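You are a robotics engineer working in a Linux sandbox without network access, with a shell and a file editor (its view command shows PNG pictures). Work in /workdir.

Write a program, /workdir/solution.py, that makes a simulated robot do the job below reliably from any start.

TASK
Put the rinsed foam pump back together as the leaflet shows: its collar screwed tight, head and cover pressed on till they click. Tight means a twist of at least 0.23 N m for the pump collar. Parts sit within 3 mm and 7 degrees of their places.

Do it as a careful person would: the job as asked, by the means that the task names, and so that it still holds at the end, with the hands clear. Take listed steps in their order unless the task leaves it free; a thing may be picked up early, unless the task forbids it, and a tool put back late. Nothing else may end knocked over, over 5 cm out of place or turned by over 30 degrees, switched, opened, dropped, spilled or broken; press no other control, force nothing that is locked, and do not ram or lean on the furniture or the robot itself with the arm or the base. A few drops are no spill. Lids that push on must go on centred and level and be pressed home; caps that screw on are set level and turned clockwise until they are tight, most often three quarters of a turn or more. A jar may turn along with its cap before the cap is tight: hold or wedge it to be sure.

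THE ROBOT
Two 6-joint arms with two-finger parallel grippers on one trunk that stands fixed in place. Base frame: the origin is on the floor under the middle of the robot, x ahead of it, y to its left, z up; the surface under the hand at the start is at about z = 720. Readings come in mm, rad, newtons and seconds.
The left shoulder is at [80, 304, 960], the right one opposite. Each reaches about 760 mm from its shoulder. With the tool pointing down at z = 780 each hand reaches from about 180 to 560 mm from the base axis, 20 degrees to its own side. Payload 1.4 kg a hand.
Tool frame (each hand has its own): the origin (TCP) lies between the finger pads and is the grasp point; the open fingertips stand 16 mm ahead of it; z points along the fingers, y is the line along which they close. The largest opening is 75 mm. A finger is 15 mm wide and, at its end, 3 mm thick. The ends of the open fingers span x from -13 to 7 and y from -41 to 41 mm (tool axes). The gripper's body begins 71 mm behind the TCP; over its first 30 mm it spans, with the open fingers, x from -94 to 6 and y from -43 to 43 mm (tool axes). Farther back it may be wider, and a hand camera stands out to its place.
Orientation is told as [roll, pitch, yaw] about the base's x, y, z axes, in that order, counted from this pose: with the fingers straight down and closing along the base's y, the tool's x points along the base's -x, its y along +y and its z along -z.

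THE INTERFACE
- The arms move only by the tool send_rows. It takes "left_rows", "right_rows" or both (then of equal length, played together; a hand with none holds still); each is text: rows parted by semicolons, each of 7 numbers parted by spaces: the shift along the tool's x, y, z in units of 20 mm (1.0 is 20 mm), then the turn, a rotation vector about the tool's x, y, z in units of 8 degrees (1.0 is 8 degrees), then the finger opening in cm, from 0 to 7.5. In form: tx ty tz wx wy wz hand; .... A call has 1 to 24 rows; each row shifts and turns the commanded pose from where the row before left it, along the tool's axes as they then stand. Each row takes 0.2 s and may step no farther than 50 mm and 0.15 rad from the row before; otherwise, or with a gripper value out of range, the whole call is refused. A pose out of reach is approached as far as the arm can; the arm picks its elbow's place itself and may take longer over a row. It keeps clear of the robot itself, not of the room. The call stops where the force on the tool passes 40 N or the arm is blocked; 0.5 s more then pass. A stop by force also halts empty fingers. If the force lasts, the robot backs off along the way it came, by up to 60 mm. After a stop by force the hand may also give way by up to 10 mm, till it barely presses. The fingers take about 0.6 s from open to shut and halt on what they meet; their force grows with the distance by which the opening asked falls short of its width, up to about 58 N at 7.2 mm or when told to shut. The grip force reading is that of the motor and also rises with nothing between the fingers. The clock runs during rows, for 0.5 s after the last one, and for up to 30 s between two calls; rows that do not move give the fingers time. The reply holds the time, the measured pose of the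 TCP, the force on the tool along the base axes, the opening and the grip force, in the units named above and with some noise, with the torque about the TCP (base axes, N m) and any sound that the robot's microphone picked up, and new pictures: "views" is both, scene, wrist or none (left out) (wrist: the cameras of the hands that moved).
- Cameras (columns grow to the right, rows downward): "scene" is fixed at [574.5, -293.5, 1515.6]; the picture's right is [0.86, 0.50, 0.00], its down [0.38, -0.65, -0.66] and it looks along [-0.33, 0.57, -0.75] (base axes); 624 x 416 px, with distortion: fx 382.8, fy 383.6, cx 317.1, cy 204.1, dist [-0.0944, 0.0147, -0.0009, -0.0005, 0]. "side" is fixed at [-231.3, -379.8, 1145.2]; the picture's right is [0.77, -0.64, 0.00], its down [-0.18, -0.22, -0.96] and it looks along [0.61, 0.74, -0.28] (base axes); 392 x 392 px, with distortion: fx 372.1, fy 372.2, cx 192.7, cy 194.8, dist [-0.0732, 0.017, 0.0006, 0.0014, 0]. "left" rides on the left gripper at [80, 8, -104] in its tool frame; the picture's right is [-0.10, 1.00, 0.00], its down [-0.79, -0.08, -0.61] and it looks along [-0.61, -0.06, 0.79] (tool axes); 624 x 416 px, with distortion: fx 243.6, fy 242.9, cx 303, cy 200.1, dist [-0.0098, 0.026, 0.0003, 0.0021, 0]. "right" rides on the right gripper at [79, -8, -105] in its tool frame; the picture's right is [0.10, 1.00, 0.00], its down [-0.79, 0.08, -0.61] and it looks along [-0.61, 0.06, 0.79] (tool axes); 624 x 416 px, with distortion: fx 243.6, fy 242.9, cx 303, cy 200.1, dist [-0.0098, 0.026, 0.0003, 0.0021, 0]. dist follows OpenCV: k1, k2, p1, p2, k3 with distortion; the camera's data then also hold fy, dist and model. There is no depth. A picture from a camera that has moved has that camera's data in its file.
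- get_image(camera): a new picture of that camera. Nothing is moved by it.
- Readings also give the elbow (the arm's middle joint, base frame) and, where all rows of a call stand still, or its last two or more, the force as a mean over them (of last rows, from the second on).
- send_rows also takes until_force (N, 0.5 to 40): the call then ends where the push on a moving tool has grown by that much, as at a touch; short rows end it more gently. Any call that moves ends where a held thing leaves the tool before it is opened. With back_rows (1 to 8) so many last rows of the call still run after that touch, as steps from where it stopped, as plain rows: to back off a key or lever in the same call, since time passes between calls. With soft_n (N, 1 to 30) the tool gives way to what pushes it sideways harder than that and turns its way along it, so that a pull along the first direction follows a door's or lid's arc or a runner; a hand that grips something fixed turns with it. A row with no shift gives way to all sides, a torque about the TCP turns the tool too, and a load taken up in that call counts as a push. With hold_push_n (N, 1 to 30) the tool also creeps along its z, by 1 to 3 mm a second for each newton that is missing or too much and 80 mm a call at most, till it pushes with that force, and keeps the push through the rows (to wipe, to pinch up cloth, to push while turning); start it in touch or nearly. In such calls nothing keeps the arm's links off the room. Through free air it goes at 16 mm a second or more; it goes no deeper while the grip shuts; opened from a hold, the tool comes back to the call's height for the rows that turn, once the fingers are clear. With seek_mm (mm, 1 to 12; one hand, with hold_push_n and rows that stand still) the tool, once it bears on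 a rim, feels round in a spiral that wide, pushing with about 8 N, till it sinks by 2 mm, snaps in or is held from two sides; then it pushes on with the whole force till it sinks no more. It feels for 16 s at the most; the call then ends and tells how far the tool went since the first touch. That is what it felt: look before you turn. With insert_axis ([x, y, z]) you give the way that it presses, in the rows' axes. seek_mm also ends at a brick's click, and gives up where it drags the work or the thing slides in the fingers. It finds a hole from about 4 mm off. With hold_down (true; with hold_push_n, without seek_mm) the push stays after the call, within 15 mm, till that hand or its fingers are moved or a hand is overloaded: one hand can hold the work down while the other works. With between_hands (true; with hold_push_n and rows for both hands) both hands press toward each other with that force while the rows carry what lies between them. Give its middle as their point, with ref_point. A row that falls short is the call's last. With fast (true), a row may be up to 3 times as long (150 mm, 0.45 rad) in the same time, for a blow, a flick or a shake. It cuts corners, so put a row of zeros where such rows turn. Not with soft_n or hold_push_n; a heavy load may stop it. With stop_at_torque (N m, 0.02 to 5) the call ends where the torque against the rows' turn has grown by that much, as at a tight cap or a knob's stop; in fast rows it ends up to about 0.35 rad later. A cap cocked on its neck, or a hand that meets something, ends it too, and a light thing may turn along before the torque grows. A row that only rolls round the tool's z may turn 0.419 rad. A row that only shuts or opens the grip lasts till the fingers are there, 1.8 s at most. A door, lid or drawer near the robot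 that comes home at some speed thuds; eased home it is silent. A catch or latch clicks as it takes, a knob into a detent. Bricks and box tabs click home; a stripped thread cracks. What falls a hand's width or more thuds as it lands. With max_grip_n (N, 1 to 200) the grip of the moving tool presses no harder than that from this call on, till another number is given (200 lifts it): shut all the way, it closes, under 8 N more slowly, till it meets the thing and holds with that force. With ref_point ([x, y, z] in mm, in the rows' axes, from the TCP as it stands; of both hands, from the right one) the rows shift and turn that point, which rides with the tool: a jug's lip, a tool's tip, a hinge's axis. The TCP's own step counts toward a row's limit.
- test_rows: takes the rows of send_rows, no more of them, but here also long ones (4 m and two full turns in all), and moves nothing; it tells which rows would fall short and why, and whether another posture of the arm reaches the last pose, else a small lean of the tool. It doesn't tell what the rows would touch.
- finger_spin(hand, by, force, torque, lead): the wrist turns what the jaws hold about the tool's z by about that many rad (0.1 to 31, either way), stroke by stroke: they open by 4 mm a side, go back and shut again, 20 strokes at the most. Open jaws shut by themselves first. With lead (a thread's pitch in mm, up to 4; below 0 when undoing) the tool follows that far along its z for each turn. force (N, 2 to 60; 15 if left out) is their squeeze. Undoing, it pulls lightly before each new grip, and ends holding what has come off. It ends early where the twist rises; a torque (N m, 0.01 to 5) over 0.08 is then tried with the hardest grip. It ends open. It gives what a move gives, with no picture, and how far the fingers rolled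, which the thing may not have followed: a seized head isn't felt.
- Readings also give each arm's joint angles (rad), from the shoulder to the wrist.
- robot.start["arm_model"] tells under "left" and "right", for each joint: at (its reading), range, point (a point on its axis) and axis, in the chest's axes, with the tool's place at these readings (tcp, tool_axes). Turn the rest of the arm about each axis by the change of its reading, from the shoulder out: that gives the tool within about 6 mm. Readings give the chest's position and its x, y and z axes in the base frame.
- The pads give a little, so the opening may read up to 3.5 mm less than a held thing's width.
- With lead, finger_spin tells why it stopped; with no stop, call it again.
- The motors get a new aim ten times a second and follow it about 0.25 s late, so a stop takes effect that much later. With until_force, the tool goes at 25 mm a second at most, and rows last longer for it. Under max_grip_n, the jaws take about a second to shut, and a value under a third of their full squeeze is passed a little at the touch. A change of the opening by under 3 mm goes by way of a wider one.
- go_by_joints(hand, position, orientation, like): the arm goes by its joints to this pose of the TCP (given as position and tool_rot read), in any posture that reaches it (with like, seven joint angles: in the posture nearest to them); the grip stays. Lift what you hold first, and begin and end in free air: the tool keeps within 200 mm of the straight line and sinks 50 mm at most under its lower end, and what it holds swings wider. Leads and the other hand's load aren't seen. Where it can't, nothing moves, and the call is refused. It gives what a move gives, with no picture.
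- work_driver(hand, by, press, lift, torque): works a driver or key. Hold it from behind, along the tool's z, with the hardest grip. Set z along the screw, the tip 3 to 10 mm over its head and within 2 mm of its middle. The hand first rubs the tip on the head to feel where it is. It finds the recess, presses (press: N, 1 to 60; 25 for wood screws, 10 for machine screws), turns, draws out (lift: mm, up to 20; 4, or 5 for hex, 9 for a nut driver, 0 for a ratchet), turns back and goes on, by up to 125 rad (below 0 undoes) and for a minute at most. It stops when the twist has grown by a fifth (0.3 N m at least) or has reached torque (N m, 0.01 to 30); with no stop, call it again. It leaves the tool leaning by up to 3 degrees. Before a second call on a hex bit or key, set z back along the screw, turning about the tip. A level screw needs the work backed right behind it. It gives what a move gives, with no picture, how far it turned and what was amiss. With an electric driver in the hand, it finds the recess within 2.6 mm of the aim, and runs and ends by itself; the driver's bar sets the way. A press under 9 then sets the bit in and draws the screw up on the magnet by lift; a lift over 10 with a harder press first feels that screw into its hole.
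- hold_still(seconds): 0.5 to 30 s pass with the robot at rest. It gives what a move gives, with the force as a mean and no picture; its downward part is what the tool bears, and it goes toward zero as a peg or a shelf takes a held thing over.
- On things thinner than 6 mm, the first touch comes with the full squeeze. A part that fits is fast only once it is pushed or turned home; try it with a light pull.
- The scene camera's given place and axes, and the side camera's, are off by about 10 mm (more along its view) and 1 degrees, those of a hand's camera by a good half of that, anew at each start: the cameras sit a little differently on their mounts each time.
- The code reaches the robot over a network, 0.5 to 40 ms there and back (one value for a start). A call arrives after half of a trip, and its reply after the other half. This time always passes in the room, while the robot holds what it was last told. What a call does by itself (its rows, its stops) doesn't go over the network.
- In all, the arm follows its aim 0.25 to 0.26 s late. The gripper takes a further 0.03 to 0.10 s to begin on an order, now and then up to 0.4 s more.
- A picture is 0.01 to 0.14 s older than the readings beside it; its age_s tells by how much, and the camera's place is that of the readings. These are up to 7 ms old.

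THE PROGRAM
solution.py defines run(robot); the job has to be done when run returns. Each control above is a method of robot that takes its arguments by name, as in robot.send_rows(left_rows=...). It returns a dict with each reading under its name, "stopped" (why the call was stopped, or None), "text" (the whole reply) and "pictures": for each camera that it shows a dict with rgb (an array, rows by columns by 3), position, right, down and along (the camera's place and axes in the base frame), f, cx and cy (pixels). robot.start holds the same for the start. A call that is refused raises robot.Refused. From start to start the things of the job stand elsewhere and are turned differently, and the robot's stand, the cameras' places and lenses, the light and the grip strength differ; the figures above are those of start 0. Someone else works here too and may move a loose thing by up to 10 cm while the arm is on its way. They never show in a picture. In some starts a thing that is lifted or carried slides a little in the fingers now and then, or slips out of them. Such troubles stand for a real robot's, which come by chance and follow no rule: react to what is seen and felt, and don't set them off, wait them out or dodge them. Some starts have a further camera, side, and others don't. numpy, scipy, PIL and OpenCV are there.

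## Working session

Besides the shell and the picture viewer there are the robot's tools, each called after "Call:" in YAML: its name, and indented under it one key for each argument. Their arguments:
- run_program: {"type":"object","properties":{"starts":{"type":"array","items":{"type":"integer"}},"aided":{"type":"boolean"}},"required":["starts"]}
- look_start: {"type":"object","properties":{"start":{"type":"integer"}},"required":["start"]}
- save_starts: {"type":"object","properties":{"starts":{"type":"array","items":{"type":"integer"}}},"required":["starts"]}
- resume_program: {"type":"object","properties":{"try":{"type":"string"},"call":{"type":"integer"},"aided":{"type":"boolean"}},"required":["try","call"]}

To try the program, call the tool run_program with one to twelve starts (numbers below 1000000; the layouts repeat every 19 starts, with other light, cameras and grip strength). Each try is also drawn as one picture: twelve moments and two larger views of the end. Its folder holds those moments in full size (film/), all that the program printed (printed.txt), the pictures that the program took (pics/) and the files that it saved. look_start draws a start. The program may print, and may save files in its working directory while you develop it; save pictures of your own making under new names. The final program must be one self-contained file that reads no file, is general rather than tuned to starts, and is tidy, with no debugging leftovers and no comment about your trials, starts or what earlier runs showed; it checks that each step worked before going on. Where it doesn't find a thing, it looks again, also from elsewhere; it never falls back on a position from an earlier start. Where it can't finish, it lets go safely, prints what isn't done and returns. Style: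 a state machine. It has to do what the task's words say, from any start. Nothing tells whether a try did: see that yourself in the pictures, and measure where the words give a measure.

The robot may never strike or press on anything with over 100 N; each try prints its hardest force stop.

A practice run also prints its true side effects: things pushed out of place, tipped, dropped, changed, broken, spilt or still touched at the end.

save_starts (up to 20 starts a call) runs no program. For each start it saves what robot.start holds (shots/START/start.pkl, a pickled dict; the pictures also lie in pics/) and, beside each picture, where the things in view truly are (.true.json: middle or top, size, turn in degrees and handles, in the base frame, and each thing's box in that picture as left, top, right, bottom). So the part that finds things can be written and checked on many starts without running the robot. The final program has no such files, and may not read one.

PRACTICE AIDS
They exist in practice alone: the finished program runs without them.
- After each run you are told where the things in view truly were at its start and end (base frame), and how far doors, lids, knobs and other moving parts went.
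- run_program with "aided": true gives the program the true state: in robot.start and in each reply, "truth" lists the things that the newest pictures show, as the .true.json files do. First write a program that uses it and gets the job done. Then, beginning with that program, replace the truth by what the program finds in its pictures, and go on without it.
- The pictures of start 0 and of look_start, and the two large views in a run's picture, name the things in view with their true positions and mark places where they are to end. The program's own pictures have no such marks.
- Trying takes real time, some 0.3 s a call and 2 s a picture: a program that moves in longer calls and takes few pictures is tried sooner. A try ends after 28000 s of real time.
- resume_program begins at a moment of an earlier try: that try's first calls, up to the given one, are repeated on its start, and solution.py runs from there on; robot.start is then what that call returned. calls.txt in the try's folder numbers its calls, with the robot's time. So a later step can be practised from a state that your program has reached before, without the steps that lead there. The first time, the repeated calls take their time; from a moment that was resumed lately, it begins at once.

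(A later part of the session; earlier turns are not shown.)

```bash
cd /workdir; cat dev/src/1_geometry.py dev/src/2_parts.py
```

```text
"""Puts a foam pump back together with two arms.

The hand cameras survey the table; the same pictures calibrate the soft arms. Each part is then
picked, measured in the hand against the pump by both cameras, lowered in, and checked. Lengths are
in mm, angles in rad, and positions in the base frame unless a name says otherwise.
"""
from dataclasses import dataclass, replace
from itertools import islice, product

import cv2
import numpy as np
from scipy.optimize import least_squares
from scipy.sparse.csgraph import dijkstra
from scipy.spatial.distance import cdist
from scipy.spatial.transform import Rotation

TABLE = 720.0
UP = np.array([0.0, 0.0, 1.0])
DOWN = np.diag([-1.0, 1.0, -1.0])


class Setback(Exception):
    """A step did not work out; the state machine looks again and retries."""


# ---------------------------------------------------------------- geometry

def norm(v):
    return np.sqrt(np.einsum("...i,...i", v, v))


def unit(v):
    return v / np.maximum(norm(v), 1e-9)[..., None]


def turn(vector):
    return Rotation.from_rotvec(vector).as_matrix()


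def turn_vector(matrix):
    return Rotation.from_matrix(matrix).as_rotvec()


def about(axis, angle):
    angle = np.asarray(angle, float)
    rot = np.zeros(angle.shape + (3, 3))
    i, j = (axis + 1) % 3, (axis + 2) % 3
    rot[..., axis, axis] = 1
    rot[..., i, i] = rot[..., j, j] = np.cos(angle)
    rot[..., j, i], rot[..., i, j] = np.sin(angle), -np.sin(angle)
    return rot


def facing(yaw, lean=0.0, roll=0.0):
    """Tool axes with the fingers leaning from straight down toward the heading yaw."""
    return about(2, yaw) @ about(1, -np.asarray(lean)) @ about(0, roll) @ DOWN


def frame(axis):
    """Right-handed axes whose z is the given one; y is level, and the base's y where z is about plumb."""
    x = unit(np.cross([0, 1, 0] if abs(axis[2]) > 0.94 else np.cross(UP, axis), axis))
    return np.c_[x, np.cross(axis, x), axis]


def angle_between(a, b):
    return np.arctan2(norm(np.cross(a, b)), a @ b)


def swing_onto(a, b):
    """The shortest rotation that takes the direction a to b."""
    return turn(unit(np.cross(a, b)) * angle_between(a, b))


def circle(count):
    return np.arange(count) * 2 * np.pi / count


def grid(*axes):
    return np.stack(np.meshgrid(*axes, indexing="ij"), -1).reshape(-1, len(axes)).astype(float)


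def span(half, step):
    return np.arange(-int(half / step), int(half / step) + 1) * step


# ---------------------------------------------------------------- the arm's build

JOINT_LOW = np.array([-2.5, -1.536, -1.536, -3.107, -1.536, -2.059])
JOINT_HIGH = np.array([2.5, 2.059, 1.483, -0.035, 1.536, 2.059])
LINKS = np.array([264.0, np.hypot(245, 60), 74.0])
ELBOW_BEND = np.arctan2(245, 60)
TO_WRIST = np.array([-44.0, 0.0, -166.2])
FINGERTIP = 16.0
ERROR_SPREAD = np.repeat([4.0, 2.0, 10.0, 1.0], [6, 3, 3, 3])


def forward(base, q):
    """TCP, tool axes, and the places of shoulder, elbow and the two wrist joints."""
    pitch = np.cumsum(q[..., 1:4], -1) + [0, ELBOW_BEND, np.pi]
    zero = np.zeros(q.shape[:-1] + (1,))
    out = 20 + np.concatenate([zero, np.cumsum(LINKS * np.sin(pitch), -1)], -1)
    high = np.concatenate([zero, np.cumsum(LINKS * np.cos(pitch), -1)], -1)
    chain = base + np.stack([out * np.cos(q[..., :1]), out * np.sin(q[..., :1]), high], -1)
    rot = (about(2, q[..., 0]) @ about(1, pitch[..., 2] - np.pi)
           @ about(0, q[..., 4]) @ about(2, q[..., 5]) @ DOWN)
    return chain[..., 3, :] - rot @ TO_WRIST, rot, chain


def inverse(base, tcp, rot):
    wrist = tcp + rot @ TO_WRIST - base
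    heading = np.arctan2(wrist[..., 1], wrist[..., 0])
    m = about(2, -heading) @ rot @ DOWN
    pitch = np.arctan2(m[..., 0, 2], m[..., 2, 2])
    out = norm(wrist[..., :2]) - 20 + LINKS[2] * np.sin(pitch)
    high = wrist[..., 2] + LINKS[2] * np.cos(pitch)
    upper, fore = LINKS[:2]
    bend = np.arccos(np.clip((out ** 2 + high ** 2 - upper ** 2 - fore ** 2) / (2 * upper * fore), -1, 1))
    shoulder = np.arctan2(out, high) - np.arctan2(fore * np.sin(bend), upper + fore * np.cos(bend))
    elbow = bend - ELBOW_BEND
    return np.stack([heading, shoulder, elbow, pitch - shoulder - elbow,
                     -np.arcsin(np.clip(m[..., 1, 2], -1, 1)), np.arctan2(m[..., 1, 0], m[..., 1, 1])], -1)


def joint_room(q):
    """How far the joints are from their limits and the elbow from being stretched."""
    return np.minimum(np.minimum(q - JOINT_LOW, JOINT_HIGH - q).min(-1), q[..., 2] + ELBOW_BEND - 0.45)


def joint_error(error, q):
    """What the true joints differ from the read ones: six offsets and three sags, in 0.01 rad."""
    tcp, rot, chain = forward(np.zeros(3), q)
    weight = tcp + rot @ [-44, 0, -120]
    out = np.stack([np.cos(q[..., 0]), np.sin(q[..., 0]), 0 * q[..., 0]], -1)
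    lever = ((weight[..., None, :] - chain[..., :3, :]) * out[..., None, :]).sum(-1) / 300
    change = np.zeros(q.shape) + error[:6]
    change[..., 1:4] += error[6:9] * (lever - [0.9, 0.5, 0])
    return change / 100


def finger_balls():
    """Balls (x, y, z, radius) that fill the finger on the tool's +y side when it is shut."""
    balls = []
    for z in (13.5, 8, 1, -8, -19, -32, -47, -61):
        far = np.interp(z, [-62, -42, 16], [-94, -57, -6.5])
        radius = np.interp(z, [-53, -11, 16], [12.5, 3.7, 2.0])
        count = 2 + int((6.6 - far) / (2 * radius + 6))
        balls += [(x, radius, z, radius) for x in np.linspace(6.6 - radius, far + radius, count)]
    return np.array(balls)


FINGER_BALLS = finger_balls()
PALM_BALLS = np.vstack([np.c_[grid([-81, -56, -31, -6], [-31, 0, 31], [-86]), np.full(12, 17.0)],
                        [(-44, 0, -125, 40), (-44, 0, -160, 42)]])
CAMERA_BALLS = np.array([(86, 0, -113, 24), (50, 0, -125, 10), (20, 0, -130, 10)], float)

# The outlines of the two fingers as the left hand's camera sees them when they are shut.
FINGER_OUTLINES = np.array([
    [(6.88, -24.8, -59.48), (6.57, -25.04, -52.77), (6.62, -7.36, -10.89), (6.46, -2.81, 15.36),
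     (6.75, -0.11, 16.69), (-6.76, 0.32, 15.32), (-56.66, -2.73, -41.62)],
    [(4.31, 24.9, -60.95), (5.98, 23.6, -48.44), (6.57, 7.35, -10.92), (6.44, 2.81, 15.36),
     (6.74, 0.16, 16.66), (-6.8, -0.34, 15.3), (-46.93, 1.91, -30.59)]])


def hand_balls(gap):
    """Groups of balls in tool axes: two fingers, the palm, the camera."""
    finger = FINGER_BALLS + [0, gap / 2, 0, 0]
    return [finger, finger * [1, -1, 1, 1], PALM_BALLS, CAMERA_BALLS]


def link_balls(chain):
    """Balls along the upper arm, the forearm and the wrist, with the wrist's motor."""
    elbow, knuckle, wrist = chain[..., 1, :], chain[..., 2, :], chain[..., 3, :]
    along = unit(knuckle - elbow)
    level = unit((knuckle - chain[..., 0, :]) * [1, 1, 0])
    side = np.cross(UP, level)
    back = np.cross(along, side)
    motor = np.cross(unit(wrist - knuckle), side)
    centres = [chain[..., 0, :] * (1 - f) + elbow * f for f in (0.5, 0.75, 1)]
    centres += [elbow * (1 - f) + knuckle * f + back * 50 * (1 - f) for f in (0.15, 0.35, 0.55, 0.78, 1)]
    centres += [wrist, wrist + motor * 58]
    centres = np.stack(centres, -2)
    return np.concatenate([centres, np.full(centres.shape[:-1] + (1,), 44.0)], -1)


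def carried(balls, tcp, rot):
    """Balls in tool axes, placed at one pose or at many."""
    centres = tcp[..., None, :] + balls[:, :3] @ np.swapaxes(rot, -1, -2)
    return np.concatenate([centres, np.broadcast_to(balls[:, 3:], centres.shape[:-1] + (1,))], -1)


# ---------------------------------------------------------------- the parts

class Kind:
    """A part as a solid of revolution.

    The profile, (radius, height), runs from the foot up the outside and down the inside. The tint
    is the mix of red, green and blue in which the part is brighter than its surroundings (none for
    a part that is told by its fine texture), and contrast is by about how much at least. The part is
    held with squeeze newtons at the first of the heights pinches, and at any of them to be set down again.
    """

    def __init__(self, name, profile, tint, contrast, pinches=(0.0,), squeeze=0.0, clear=False):
        self.name, self.contrast, self.squeeze, self.clear = name, contrast, squeeze, clear
        self.pinches, self.pinch = pinches, pinches[0]
        self.profile = np.array(profile, float)
        self.tint = None if tint is None else np.array(tint, np.float32)
        self.radius, self.height = self.profile.max(0)
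        self.stands = self.height < 5 * self.profile[1, 0]
        section = np.zeros((int(self.height * 5) + 12, int(self.radius * 5) + 12), np.uint8)
        corners = self.profile - (self.profile[:, :1] == 0) * [1, 0]
        cv2.fillPoly(section, [np.round((corners * 5 + [0, 5]) * 16).astype(np.int32)], 1, shift=4)
        self.section = section > 0
        self.core = cv2.erode(section, np.ones((3, 3), np.uint8), borderType=cv2.BORDER_REPLICATE) > 0
        self.field = cv2.distanceTransform(1 - np.pad(section, ((150, 150), (0, 150))), cv2.DIST_L2, 0) / 5
        self.known_edges = {}

    def width_at(self, height):
        return 2 * self.radius_at(height - 3, height + 3)

    def radius_at(self, low, high):
        rows = self.section[max(int(low * 5) + 5, 0):max(int(high * 5) + 6, 0)]
        return np.nonzero(rows.any(0))[0].max() / 5 if rows.any() else 0.0

    def distance(self, radial, height):
        cell = np.stack([height * 5 + 155, radial * 5], -1)
        inside = np.clip(cell, 0, np.array(self.field.shape) - 1)
        row, column = np.moveaxis(np.round(inside).astype(int), -1, 0)
        return np.hypot(self.field[row, column], norm(cell - inside) / 5)

    def hit(self, section, starts, ways, reach):
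        points = starts[:, None] + reach[None, :, None] * ways[:, None]
        row = np.clip(np.round(points[..., 2] * 5 + 5).astype(int), 0, section.shape[0] - 1)
        column = np.minimum(np.round(norm(points[..., :2]) * 5).astype(int), section.shape[1] - 1)
        return section[row, column].any(1)

    def edges(self, eye):
        """Points, tangents and outward ways (zero off the outline) of the edges seen from eye."""
        sight = eye - UP * self.height / 2
        key = (round(np.arctan2(sight[2], norm(sight[:2])) / 0.03), round(np.log(max(norm(sight), 60)) / 0.06))
        if key not in self.known_edges:
            rise, distance = key[0] * 0.03, np.exp(key[1] * 0.06)
            spot = distance * np.array([abs(np.cos(rise)), 0, np.sin(rise)]) + UP * self.height / 2
            self.known_edges[key] = self.trace_edges(spot, distance / 100)
        return self.known_edges[key] @ about(2, np.arctan2(eye[1], eye[0])).T

    def trace_edges(self, eye, step):
        def swept(pairs, angles):
            return np.stack(np.broadcast_arrays(pairs[..., 0] * np.cos(angles), pairs[..., 0] * np.sin(angles),
                                                pairs[..., 1]), -1)

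        runs = np.diff(self.profile, axis=0)
        normals = unit(runs[:, ::-1] * [1, -1])
        found = []
        for k, (start, run, normal) in enumerate(zip(self.profile, runs, normals)):
            cosine = (start[0] - normal[1] * (eye[2] - start[1]) / max(normal[0], 1e-6)) / eye[0]
            if normal[0] > 1e-3 and abs(cosine) < 1:
                count = max(1, int(norm(run) / step))
                line = start + (np.arange(count)[:, None] + 0.5) / count * run
                for angle in np.arccos(cosine) * np.array([[1], [-1]]) * np.ones(count):
                    found.append([swept(line, angle), swept(unit(run), angle), swept(normal, angle)])
            before = normals[k - 1]
            if k and start[0] > 0 and before[0] * normal[1] > before[1] * normal[0]:
                count = max(6, int(2 * np.pi * start[0] / step))
                angle = (np.arange(count) + 0.5) * 2 * np.pi / count
                ring = swept(start, angle)
                lit = [((eye - ring) * swept(n, angle)).sum(1) > 0 for n in (before, normal)]
                rim = lit[0] != lit[1]
                keep = rim | (lit[0] & lit[1] & (before @ normal < 0.8))
                tangent = swept(np.array([1.0, 0]), angle + np.pi / 2)
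                found.append([ring[keep], tangent[keep], (swept(before + normal, angle) * rim[:, None])[keep]])
        points, tangents, normals = np.concatenate(found, 1)
        sight = unit(eye - points)
        reach = np.arange(0.8, np.hypot(self.height, 2 * self.radius), 0.8)
        outward = unit(np.cross(tangents, sight))
        outward *= np.sign((outward * normals).sum(1))[:, None]
        outward[self.hit(self.section, points + 0.8 * outward, sight, np.r_[-reach, reach])] = 0
        return np.array([points, tangents, outward])[:, ~self.hit(self.core, points, sight, reach)]

    def rests(self):
        """Ways to lie on the table other than upright: the axis' slope and the middle's height."""
        hull = cv2.convexHull(np.vstack([self.profile, self.profile * [-1, 1]]).astype(np.float32))[:, 0]
        middle = np.array([0, self.height / 2])
        found = []
        for a, b in zip(hull, np.roll(hull, -1, 0)):
            inward = unit((b - a)[::-1] * [1, -1])
            inward *= np.sign(inward @ (middle - a))
            if norm(b - a) > 0.3 * self.height and inward[0] >= 0 and inward[1] < 0.9:
                found.append((np.arccos(np.clip(inward[1], -1, 1)), inward @ (middle - a)))
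        return found


GREY = (0.33, 0.33, 0.33)
BOTTLE = Kind("bottle", [(0, 0), (27, 0), (29, 2), (29, 88), (26.8, 96), (19.5, 103), (19.5, 118), (16.6, 118),
                         (16.6, 100), (26, 88), (26, 3), (0, 3)], GREY, 0.1, pinches=(111, 75, 45), squeeze=30)
BARREL = Kind("barrel", [(0, 0), (2.5, 0), (2.5, 44), (7.5, 48), (7.5, 74), (16, 82), (16, 106), (19, 106), (19, 114),
                         (14.3, 114), (14.3, 83), (5.8, 75), (5.8, 50), (0, 50)], (-1, 0, 1), 0.15, pinches=(110, 88, 60), squeeze=35)
SPRING = Kind("spring", [(0, 0), (4.9, 0), (4.9, 36), (0, 36)], None, 0.1, pinches=(32, 18), squeeze=10)
PIN = Kind("pin", [(0, 0), (0.8, 0), (2.5, 4.5), (2.5, 26), (4.8, 26), (4.8, 28.5), (2.5, 28.5), (2.5, 44), (1.5, 46), (0, 46)],
           (1, -0.5, -0.5), 0.15, pinches=(42, 14), squeeze=12)
PISTON = Kind("piston", [(0, 0), (13.5, 0), (13.5, 10), (6.2, 10), (6.2, 47.2), (4, 47.2), (4, 12), (0, 12)],
              (-0.5, 1, -0.5), 0.1, pinches=(38, 24), squeeze=35)
COLLAR = Kind("collar", [(20.5, 0), (25.4, 0), (25.4, 14.4), (23, 14.4), (23, 24), (10, 24), (10, 30.3), (6.8, 30.3),
                         (6.8, 20.5), (20.5, 20.5), (20.5, 0)], (0.5, 0.5, -1), 0.2, pinches=(9.5,), squeeze=35)
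MESH = Kind("mesh", [(0, 0), (3.5, 0), (3.5, 10), (6, 10), (6, 20), (0, 20)], (1, 0, -1), 0.2, pinches=(18, 14), squeeze=20)
HEAD = Kind("head", [(6.3, 0), (9.2, 0), (9.2, 20), (15.5, 22), (15.5, 28), (14, 29.4), (0, 29.4), (0, 21), (6.3, 21),
                     (6.3, 0)], (-0.33, -0.33, -0.33), 0.15, pinches=(23,), squeeze=35)
COVER = Kind("cover", [(0, 0), (26, 0), (26, 52), (24, 54), (0, 54)], GREY, 0.03, pinches=(33, 20), squeeze=35, clear=True)
HOUSING = Kind("housing", [(0, 0), (29, 0), (29, 115), (22, 127), (0, 130)], (-1, 0, 1), 0.06, clear=True)

# The leaflet's order, with the height of each part's foot over the table in the finished pump.
SEAT = {BOTTLE: 0.0, BARREL: 12.0, SPRING: 62.0, PIN: 72.0, PISTON: 100.5, COLLAR: 105.8, MESH: 138.0,
        HEAD: 137.0, COVER: 120.2}
PUMP_BELOW_MESH = tuple(SEAT)[:6]
HOLDER_PLATE, HOLDER_RAIL = 5.0, 20.0


@dataclass
class Body:
    """A part where it is believed to be. What lies under floor is hidden in something else."""
    kind: Kind
    middle: np.ndarray
    axis: np.ndarray
    floor: float = -np.inf
    score: float = 0.0

    def at(self, height):
        return self.middle + self.axis * (height - self.kind.height / 2)

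    @property
    def upright(self):
        return self.axis[2] > 0.94

    def moved(self, shift, rot=np.eye(3)):
        return Body(self.kind, shift + rot @ self.middle, rot @ self.axis, score=self.score)

    def distance(self, points):
        offset = points - self.at(0)
        height = offset @ self.axis
        return self.kind.distance(norm(offset - height[..., None] * self.axis), height)

    def balls(self):
        """Small balls that trace the part's skin from inside."""
        found = []
        for height in np.linspace(2, self.kind.height - 2, 2 + int(self.kind.height / 12)):
            radius = self.kind.radius_at(height - 2, height + 2)
            ring = about(2, circle(8 if radius > 8 else 1))[:, :, 0] @ frame(self.axis).T * (radius - 2) * (radius > 8)
            found += [np.r_[self.at(height) + spoke, 2.0] for spoke in ring]
        return np.array(found)


def standing(kind, xy, foot=0.0, floor=-np.inf):
    return Body(kind, np.array([xy[0], xy[1], TABLE + foot + kind.height / 2]), UP, TABLE + floor)
```

```bash
cd /workdir; cat dev/src/3_vision.py
```

```text
# ---------------------------------------------------------------- pictures

class Lens:
    def __init__(self, picture):
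        self.focal = np.array([picture["f"], picture.get("fy", picture["f"])], float)
        self.centre = np.array([picture["cx"], picture["cy"]], float)
        self.bend = picture.get("dist", [0.0] * 5)

    def pixels(self, points):
        depth = np.maximum(points[..., 2], 0.3 * norm(points[..., :2]) + 1e-6)
        x, y = points[..., 0] / depth, points[..., 1] / depth
        r = x * x + y * y
        k1, k2, p1, p2, k3 = self.bend
        gain = 1 + r * (k1 + r * (k2 + r * k3))
        return np.stack([x * gain + 2 * p1 * x * y + p2 * (r + 2 * x * x),
                         y * gain + p1 * (r + 2 * y * y) + 2 * p2 * x * y], -1) * self.focal + self.centre

    def ray(self, pixel):
        ray = np.r_[(pixel - self.centre) / self.focal, 1.0]
        for _ in range(12):
            ray[:2] += 0.8 * (pixel - self.pixels(ray)) / self.focal
        return unit(ray)


def sample(image, pixels, outside=0.0):
    flat = pixels.reshape(-1, 2).astype(np.float32)
    padded = np.vstack([flat, np.zeros((1024 - len(flat) % 1024, 2), np.float32)]).reshape(-1, 1024, 2)
    values = cv2.remap(image, padded, None, cv2.INTER_LINEAR, borderValue=outside)
    return values.ravel()[:len(flat)].reshape(pixels.shape[:-1])


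def find_edges(image, pixels, normals, reach, signed=True):
    """Along each normal, the offset of the image's nearest steep fall, and its steepness."""
    steps = span(reach + 1.5, 0.5)
    lines = pixels[:, None] + steps[None, :, None] * normals[:, None]
    beside = 0.8 * normals[:, None, ::-1] * [1, -1]
    values = (2 * sample(image, lines) + sample(image, lines + beside) + sample(image, lines - beside)) / 4
    fall = values[:, :-2] - values[:, 2:]
    fall = (fall[:, :-2] + 2 * fall[:, 1:-1] + fall[:, 2:]) / 4
    fall = fall if signed else np.abs(fall)
    steps = steps[3:-3]
    before, here, after = fall[:, :-2], fall[:, 1:-1], fall[:, 2:]
    merit = np.where((here >= before) & (here >= after), here, 0) * np.exp(-0.5 * (steps / reach) ** 2)
    best = np.arange(len(pixels)), merit.argmax(1)
    offset = steps[best[1]] + 0.25 * (before - after)[best] / np.minimum((before - 2 * here + after)[best], -1e-6)
    found = merit[best] > 0
    return offset * found, here[best] * found


def find_mount(picture, eye, axes, side, gap):
    """Corrects a hand camera's place in its tool frame by the outline of the fingers."""
    lens = Lens(picture)
    dark = -np.log(picture["rgb"].astype(np.float32).mean(2) + 20)
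    points, tangents, hands = [], [], []
    for outline, way in zip(FINGER_OUTLINES, (-1, 1)):
        corners = (outline + [0, way * gap / 2, 0]) * [1, side, 1]
        for a, b in zip(corners, corners[1:]):
            count = int(np.clip(norm(b - a) / 3.5, 1, 14))
            points += [a + f * (b - a) for f in (np.arange(count) + 1.5) / (count + 2)]
            tangents += [unit(b - a)] * count
            hands += [-way * side] * count
    points, tangents, hands = np.array(points), np.array(tangents), np.array(hands)

    def outline_at(change):
        rot = axes @ turn(change[3:] / 100)
        pixels = lens.pixels((points - eye - change[:3]) @ rot)
        along = unit(lens.pixels((points + 0.1 * tangents - eye - change[:3]) @ rot) - pixels)
        return pixels, along[:, ::-1] * [1, -1] * hands[:, None]

    shifts = grid(span(14, 1.5), span(14, 1.5), span(24, 2)) @ axes.T
    pixels, normals = lens.pixels((points - eye - shifts[:, None]) @ axes), outline_at(np.zeros(6))[1]
    soft = cv2.GaussianBlur(dark, (0, 0), 1.5)
    merit = np.minimum(sample(soft, pixels - 3 * normals) - sample(soft, pixels + 3 * normals), 0.6).mean(1)
    change = np.r_[shifts[merit.argmax()], 0, 0, 0]
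    dark = -picture["rgb"].astype(np.float32).mean(2)
    for reach in (6, 4, 3, 2, 1.5):
        pixels, normals = outline_at(change)
        offset, steep = find_edges(dark, pixels, normals, reach)
        found = pixels + offset[:, None] * normals
        change = least_squares(
            lambda c: np.r_[((outline_at(c)[0] - found) * normals).sum(1) * (steep > 6), c[:3] / 30, c[3:] / 3],
            change, loss="cauchy", f_scale=0.15 * reach).x
    return eye + change[:3], axes @ turn(change[3:] / 100)


class View:
    """A picture of a hand's camera, with the robot's own parts masked out."""

    def __init__(self, picture, arm):
        self.lens, self.arm, self.joints = Lens(picture), arm, arm.joints()
        self.raw, self.channels = picture["rgb"], {}
        sparse = self.raw[::3, ::3].astype(np.float32)
        lit = sparse[sparse.min(2) >= np.percentile(sparse.min(2), 55)] + 1
        self.white = np.median(lit / lit.mean(1, keepdims=True), 0) * max(np.percentile(lit.mean(1), 25), 30)
        self.place(np.zeros(3))
        self.mask()

    @property
    def rgb(self):
        return self.raw * np.float32(1 / self.white)

    def place(self, shift):
        """Places the camera by the arm's present calibration, and by shift beyond that."""
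        tcp, rot = self.arm.true_pose(self.joints)
        self.shift, self.eye, self.axes = shift, tcp + rot @ self.arm.eye + shift, rot @ self.arm.eye_axes

    def mask(self):
        hidden = np.zeros(self.raw.shape[:2], np.uint8)
        ring = unit(grid(*[(-1, -0.4, 0.4, 1)] * 3))
        for balls in [own + np.r_[self.shift, 0] for own in self.arm.outline()[:3]] + self.arm.other.outline():
            balls = balls[(balls[:, :3] - self.eye) @ self.axes[:, 2] > 15]
            if len(balls):
                rim = self.project(balls[:, None, :3] + (balls[:, None, 3:] + 0.7) * ring).reshape(-1, 2)
                cv2.fillConvexPoly(hidden, cv2.convexHull(np.clip(rim, -3000, 3000).astype(np.int32)), 1)
        hidden[[0, -1]] = hidden[:, [0, -1]] = 1
        self.open = 1 - cv2.dilate(hidden, np.ones((5, 5), np.uint8)).astype(np.float32)

    def project(self, points):
        return self.lens.pixels((points - self.eye) @ self.axes)

    def shows(self, points):
        return sample(self.open, self.project(points)) > 0.5

    def channel(self, tint, blur=0.0):
        key = None if tint is None else tuple(tint), blur
        if key not in self.channels:
            if blur:
                image = cv2.GaussianBlur(self.channel(tint), (0, 0), blur)
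            elif tint is None:
                image = 8 * np.sqrt(np.maximum(cv2.cornerMinEigenVal(np.log(self.rgb.mean(2) + 0.3), 3), 0))
                image = cv2.GaussianBlur(np.minimum(image, 0.5), (0, 0), 1.0)
            else:
                image = self.rgb @ np.float32(tint)
            self.channels = {**dict(list(self.channels.items())[-2:]), key: image}
        return self.channels[key]

    def grain(self):
        """The direction of even faint edges, as the cosine and sine of twice their normal's angle."""
        if "grain" not in self.channels:
            soft = cv2.GaussianBlur(np.log(self.rgb.mean(2) + 0.3), (0, 0), 1.0)
            down, right = np.gradient(soft)
            power = right * right + down * down + 0.008 ** 2
            self.channels["grain"] = (right * right - down * down) / power, 2 * right * down / power
        return self.channels["grain"]

    def normals(self, points, tangents, outward):
        """Pixels of edge points and their normals in the picture, outward where that is known."""
        pixels = self.project(points)
        normals = unit(self.project(points + 0.1 * tangents) - pixels)[:, ::-1] * [1, -1]
        inward = ((self.project(points + 0.1 * outward) - pixels) * normals).sum(1) < 0
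        return pixels, np.where(inward[:, None], -normals, normals)

    def edges_of(self, body, others=()):
        axes, foot = frame(body.axis), body.at(0)
        points, tangents, outward = body.kind.edges((self.eye - foot) @ axes) @ axes.T
        keep = (foot[2] + points[:, 2] > body.floor) & ~self.arm.room.behind_holder(self.eye, foot + points)
        for other in others:
            if other is not body and not other.kind.clear:
                keep[keep] = ~self.covered(foot + points[keep], other)
        return foot + points[keep], tangents[keep], outward[keep]

    def covered(self, points, body):
        """Which points lie behind an opaque body."""
        axes, foot = frame(body.axis), body.at(0)
        sight = (self.eye - points) @ axes
        reach = np.arange(1.5, 160, 1.5)
        return body.kind.hit(body.kind.section, (points - foot) @ axes, unit(sight), reach)

    def sets_off(self, body):
        """Whether a part stands out as its tint says. A pale one does so only against the table."""
        return body.kind not in (BOTTLE, COVER) or unit(body.middle - self.eye)[2] < -0.7


# ---------------------------------------------------------------- finding things

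def match(views, edges_in, tint, contrast, shifts, most=60, blur=1.0):
    """How well an outline fits the pictures at each shift: 1 for a clear edge all round in many views."""
    total, weight = np.zeros(len(shifts)), np.zeros(len(shifts))
    for view in views:
        points, tangents, outward = edges_in(view)
        chosen = np.nonzero(outward.any(1))[0]
        if len(chosen) < 4 or not view.shows(points[chosen].mean(0) + shifts[::7]).any():
            continue
        chosen = chosen[np.linspace(0, len(chosen) - 1, min(most, len(chosen))).astype(int)]
        normals = 1.6 * blur * view.normals(points[chosen], tangents[chosen], outward[chosen])[1]
        pixels = view.project((points[chosen] + shifts[:, None]).astype(np.float32))
        image, seen = view.channel(tint, blur), sample(view.open, pixels)
        step = np.tanh((sample(image, pixels - normals) - sample(image, pixels + normals)) / contrast)
        share = min(1.0, 300 / norm(points.mean(0) - view.eye)) ** 2
        total += share * (step * seen).mean(1)
        weight += share * seen.mean(1)
    return total / (weight + 0.3)


def best_shift(views, body, shifts, **options):
    merit = match(views, lambda view: view.edges_of(body), body.kind.tint, body.kind.contrast, shifts, **options)
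    return replace(body, middle=body.middle + shifts[merit.argmax()], score=merit.max())


def merits_among(view, body, others, shifts):
    """How well a body fits one view at each shift, counting less where little of it can be seen."""
    points, tangents, outward = view.edges_of(body, others)
    pale = body.kind in (BOTTLE, COVER)
    chosen = np.nonzero(view.shows(points) & (outward.any(1) | pale))[0]
    if len(chosen) < 4:
        return np.zeros(len(shifts))
    chosen = chosen[np.linspace(0, len(chosen) - 1, min(90 if pale else 50, len(chosen))).astype(int)]
    normals = view.normals(points[chosen], tangents[chosen], outward[chosen])[1]
    pixels = view.project((points[chosen] + shifts[:, None]).astype(np.float32))
    merit = 0.0
    if pale:
        (cosine, sine), (x, y) = view.grain(), normals.T
        merit = sample(cosine, pixels) * (x * x - y * y) + sample(sine, pixels) * 2 * x * y
    if view.sets_off(body):
        image, normals = view.channel(body.kind.tint, 1.0), 1.6 * normals * outward[chosen].any(1)[:, None]
        step = np.tanh((sample(image, pixels - normals) - sample(image, pixels + normals)) / body.kind.contrast)
        merit = (merit + step) / (1 + 0.5 * pale)
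    return (merit * sample(view.open, pixels)).sum(1) / (len(chosen) + 8)


def sightings(view, group, others, reach):
    """The few shifts at which a group of bodies fits a view best, their merits, and how firm each is.

    The last one stands for the group not being seen at all.
    """
    axes, steps = frame(unit(group[-1].middle - view.eye)), span(reach, 1)
    depths = span(reach, 6)
    shifts = grid(depths, steps, steps)[:, [1, 2, 0]] @ axes.T
    merits = sum(merits_among(view, body, others, shifts) for body in group).reshape(len(depths), -1)
    best = merits.max(0).astype(np.float32)
    peaks = np.nonzero(best == cv2.dilate(best.reshape(len(steps), -1), np.ones((5, 5))).ravel())[0]
    peaks = peaks[np.argsort(-best[peaks])[:6]]
    firm = axes @ np.diag(1 / np.array([1.2, 1.2, 10]) ** 2) @ axes.T
    return (np.vstack([shifts[merits.argmax(0)[peaks] * len(best) + peaks], np.zeros(3)]), np.r_[best[peaks], 0.12],
            np.array([firm] * len(peaks) + [0 * firm]))


def likeliest(sighted, mixes, spreads):
    """The shifts that explain one of each set of sightings best, and the merits of those taken.

    Each set sees the sum of the unknown shifts that its row of mixes gives.
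    """
    matrix, pull, cost = np.diag(1 / np.ravel(spreads) ** 2.0)[None], np.zeros((1, np.size(spreads))), np.zeros(1)
    for (shifts, merits, firm), mix in zip(sighted, mixes):
        seen, drawn = np.kron(mix, np.eye(3)), np.einsum("kij,kj->ki", firm, shifts)
        matrix = (matrix[:, None] + seen.T @ firm @ seen).reshape(-1, *matrix.shape[1:])
        pull = (pull[:, None] + drawn @ seen).reshape(-1, pull.shape[1])
        cost = (cost[:, None] + (drawn * shifts).sum(1) - 50 * merits).ravel()
    answers = np.linalg.solve(matrix, pull[..., None])[..., 0]
    best = (cost - (pull * answers).sum(1)).argmin()
    taken = np.unravel_index(best, [len(merits) for _, merits, _ in sighted])
    return answers[best].reshape(-1, 3), np.array([merits[k] for (_, merits, _), k in zip(sighted, taken)])


def measure(view, body, reach, others):
    """Edge points of a body, the normals and pixels at which they are found, and their weights."""
    points, tangents, outward = view.edges_of(body, others)
    keep = view.shows(points) & (outward.any(1) | (reach < 2.2 and body.kind.tint is not None))
    outline = outward[keep].any(1)
    if outline.sum() < 4:
        return None
    pixels, normals = view.normals(points[keep], tangents[keep], outward[keep])
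    offset, steep = find_edges(view.channel(body.kind.tint), pixels, normals, reach, view.sets_off(body))
    inner_offset, inner_steep = find_edges(view.channel(GREY), pixels, normals, reach, signed=False)
    usual = max(0.6 * np.percentile(steep[outline], 70), 0.25 * body.kind.contrast)
    weights = np.where(outline, np.clip(steep / usual, 0, 1), 0.4 * np.clip(inner_steep / 0.06, 0, 1)) ** 2
    found = pixels + np.where(outline, offset, inner_offset)[:, None] * normals
    return points[keep], normals, found, weights, outline


def fit(views, bodies, spreads, loose=(), reaches=(5, 3.5, 2.5, 1.5, 1.5)):
    """Moves bodies onto the edges in the views, and the cameras of the loose views with them.

    spreads holds for each body how far its middle may be off in x, y and z, and its axis in rad.
    Each body comes back with the share of its outline that was found as its score.
    """
    start, bodies = bodies, [replace(body) for body in bodies]
    stiff = 1 / np.concatenate([np.r_[s, s[3], s[3]] for s in spreads] + [np.full(3, 5.0) for _ in loose]) ** 2
    for reach in reaches:
        hits, counts = np.zeros(len(bodies)), np.zeros(len(bodies))
        matrix = np.diag(stiff)
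        pull = stiff * np.concatenate([np.r_[was.middle - now.middle, np.cross(now.axis, was.axis)]
                                       for was, now in zip(start, bodies)] + [-view.shift for view in loose])
        slopes, misses, weights = [np.zeros((0, len(stiff)))], [np.zeros(0)], [np.zeros(0)]
        for (k, body), view in product(enumerate(bodies), views):
            edges = measure(view, body, reach, bodies)
            if edges is None:
                continue
            points, normals, found, weight, outline = edges
            pixels = view.project(points)
            gain = np.stack([((view.project(points + 0.1 * e) - pixels) * normals).sum(1) * 10 for e in np.eye(3)], 1)
            slope = np.zeros((len(points), len(stiff)))
            slope[:, 6 * k:6 * k + 6] = np.c_[gain, np.cross(points - body.middle, gain)]
            if view in loose:
                column = 6 * len(bodies) + 3 * loose.index(view)
                slope[:, column:column + 3] = -gain
            miss = ((found - pixels) * normals).sum(1)
            slopes, misses, weights = slopes + [slope], misses + [miss], weights + [weight]
            hits[k] += ((np.abs(miss) < 1.0) & (weight > 0.25) & outline).sum()
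            counts[k] += outline.sum()
        slopes, misses, weights = np.vstack(slopes), np.concatenate(misses), np.concatenate(weights)
        change = np.zeros(len(stiff))
        for _ in range(4):
            trust = weights / (1 + ((misses - slopes @ change) / (0.3 * reach)) ** 2)
            change = np.linalg.solve(matrix + slopes.T @ (slopes * trust[:, None]), pull + slopes.T @ (trust * misses))
        for k, body in enumerate(bodies):
            body.middle = body.middle + change[6 * k:6 * k + 3]
            body.axis = turn(change[6 * k + 3:6 * k + 6]) @ body.axis
            body.score = hits[k] / (counts[k] + 3)
        for view, step in zip(loose, change[6 * len(bodies):].reshape(-1, 3)):
            view.place(view.shift + step)
    return bodies


def as_laid_out(kind, xy):
    """A part the way it is put ready: upright, and the pin in its holder."""
    return standing(kind, xy, HOLDER_PLATE, HOLDER_RAIL + 2) if kind is PIN else standing(kind, xy)


def colour_masks(view):
    red, green, blue = np.moveaxis(view.rgb, 2, 0)
    light = red + green + blue + 0.25
    warm, leaf = (red - green) / light, (green - blue) / light
    return {PISTON: (green - np.maximum(red, blue)) / light > 0.06,
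            COLLAR: (leaf > 0.14) & (green > 0.66 * red),
            MESH: (warm + leaf > 0.2) & (green < 0.62 * red) & (leaf > 0.06),
            PIN: (warm > 0.13) & (leaf < 0.04)}


def coloured_parts(view):
    """The standing, strongly coloured parts in a single picture whose camera may be well off."""
    found = []
    for kind, mask in colour_masks(view).items():
        _, _, stats, centres = cv2.connectedComponentsWithStats((mask & (view.open > 0.5)).astype(np.uint8))
        for area, centre in zip(stats[1:, 4], centres[1:]):
            ray = view.axes @ view.lens.ray(centre)
            if area < 8 or ray[2] > -0.3:
                continue
            body = as_laid_out(kind, (0, 0))
            level = body.middle[2] + (10 if kind is PIN else 0)
            distance = (level - view.eye[2]) / ray[2]
            size = area * (distance / view.lens.focal[0]) ** 2 * (ray @ view.axes[:, 2]) ** 3
            if 0.5 < size / (np.pi * kind.radius ** 2) < 4:
                body.middle[:2] = (view.eye + distance * ray)[:2]
                body = best_shift([view], body, grid(span(10, 1), span(10, 1), [0]))
                body, = fit([view], [body], [(10, 10, 10, 0.01)], reaches=(2.5, 1.5, 1.5))
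                if body.score > 0.55:
                    found.append(body)
    return found


def bearing(view, body):
    return view, body.kind, body.middle, view.project(body.middle)


def adjust(arms, bearings):
    """Fits the arms' errors so that all bearings of a standing part meet in one place."""
    kinds = list(dict.fromkeys(kind for _, kind, _, _ in bearings))
    heights = [as_laid_out(kind, (0, 0)).middle[2] for kind in kinds]
    places = [np.median([middle[:2] for _, k, middle, _ in bearings if k is kind], 0) for kind in kinds]
    groups = [[b for b in bearings if b[0].arm is arm] for arm in arms]

    def misses(x):
        middles = np.c_[x[30:].reshape(-1, 2), heights]
        out = []
        for arm, error, group in zip(arms, x[:30].reshape(2, 15), groups):
            out.append(0.3 * error / ERROR_SPREAD)
            if group:
                tcp, rot = arm.true_pose(np.array([b[0].joints for b in group]), error)
                sight = middles[[kinds.index(b[1]) for b in group]] - tcp - rot @ arm.eye
                pixels = group[0][0].lens.pixels((sight[:, None] @ rot @ arm.eye_axes)[:, 0])
                out.append((pixels - [b[3] for b in group]).ravel())
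        return np.concatenate(out)

    x = np.concatenate([arm.error for arm in arms] + places)
    for loss, scale in (("soft_l1", 3.0), ("cauchy", 1.0)):
        x = least_squares(misses, x, loss=loss, f_scale=scale).x
    for arm, error in zip(arms, x[:30].reshape(2, 15)):
        arm.error = error
    return dict(zip(kinds, x[30:].reshape(-1, 2)))


def agreeing(bearings, within):
    """For each kind, the largest group of bearings that point to about one place."""
    kept = []
    for kind in dict.fromkeys(b[1] for b in bearings):
        own = [b for b in bearings if b[1] is kind]
        places = np.array([b[2][:2] for b in own])
        near = norm(places[:, None] - places) < within
        kept += [b for b, close in zip(own, near[near.sum(1).argmax()]) if close and near.sum(1).max() > 1]
    return kept
```

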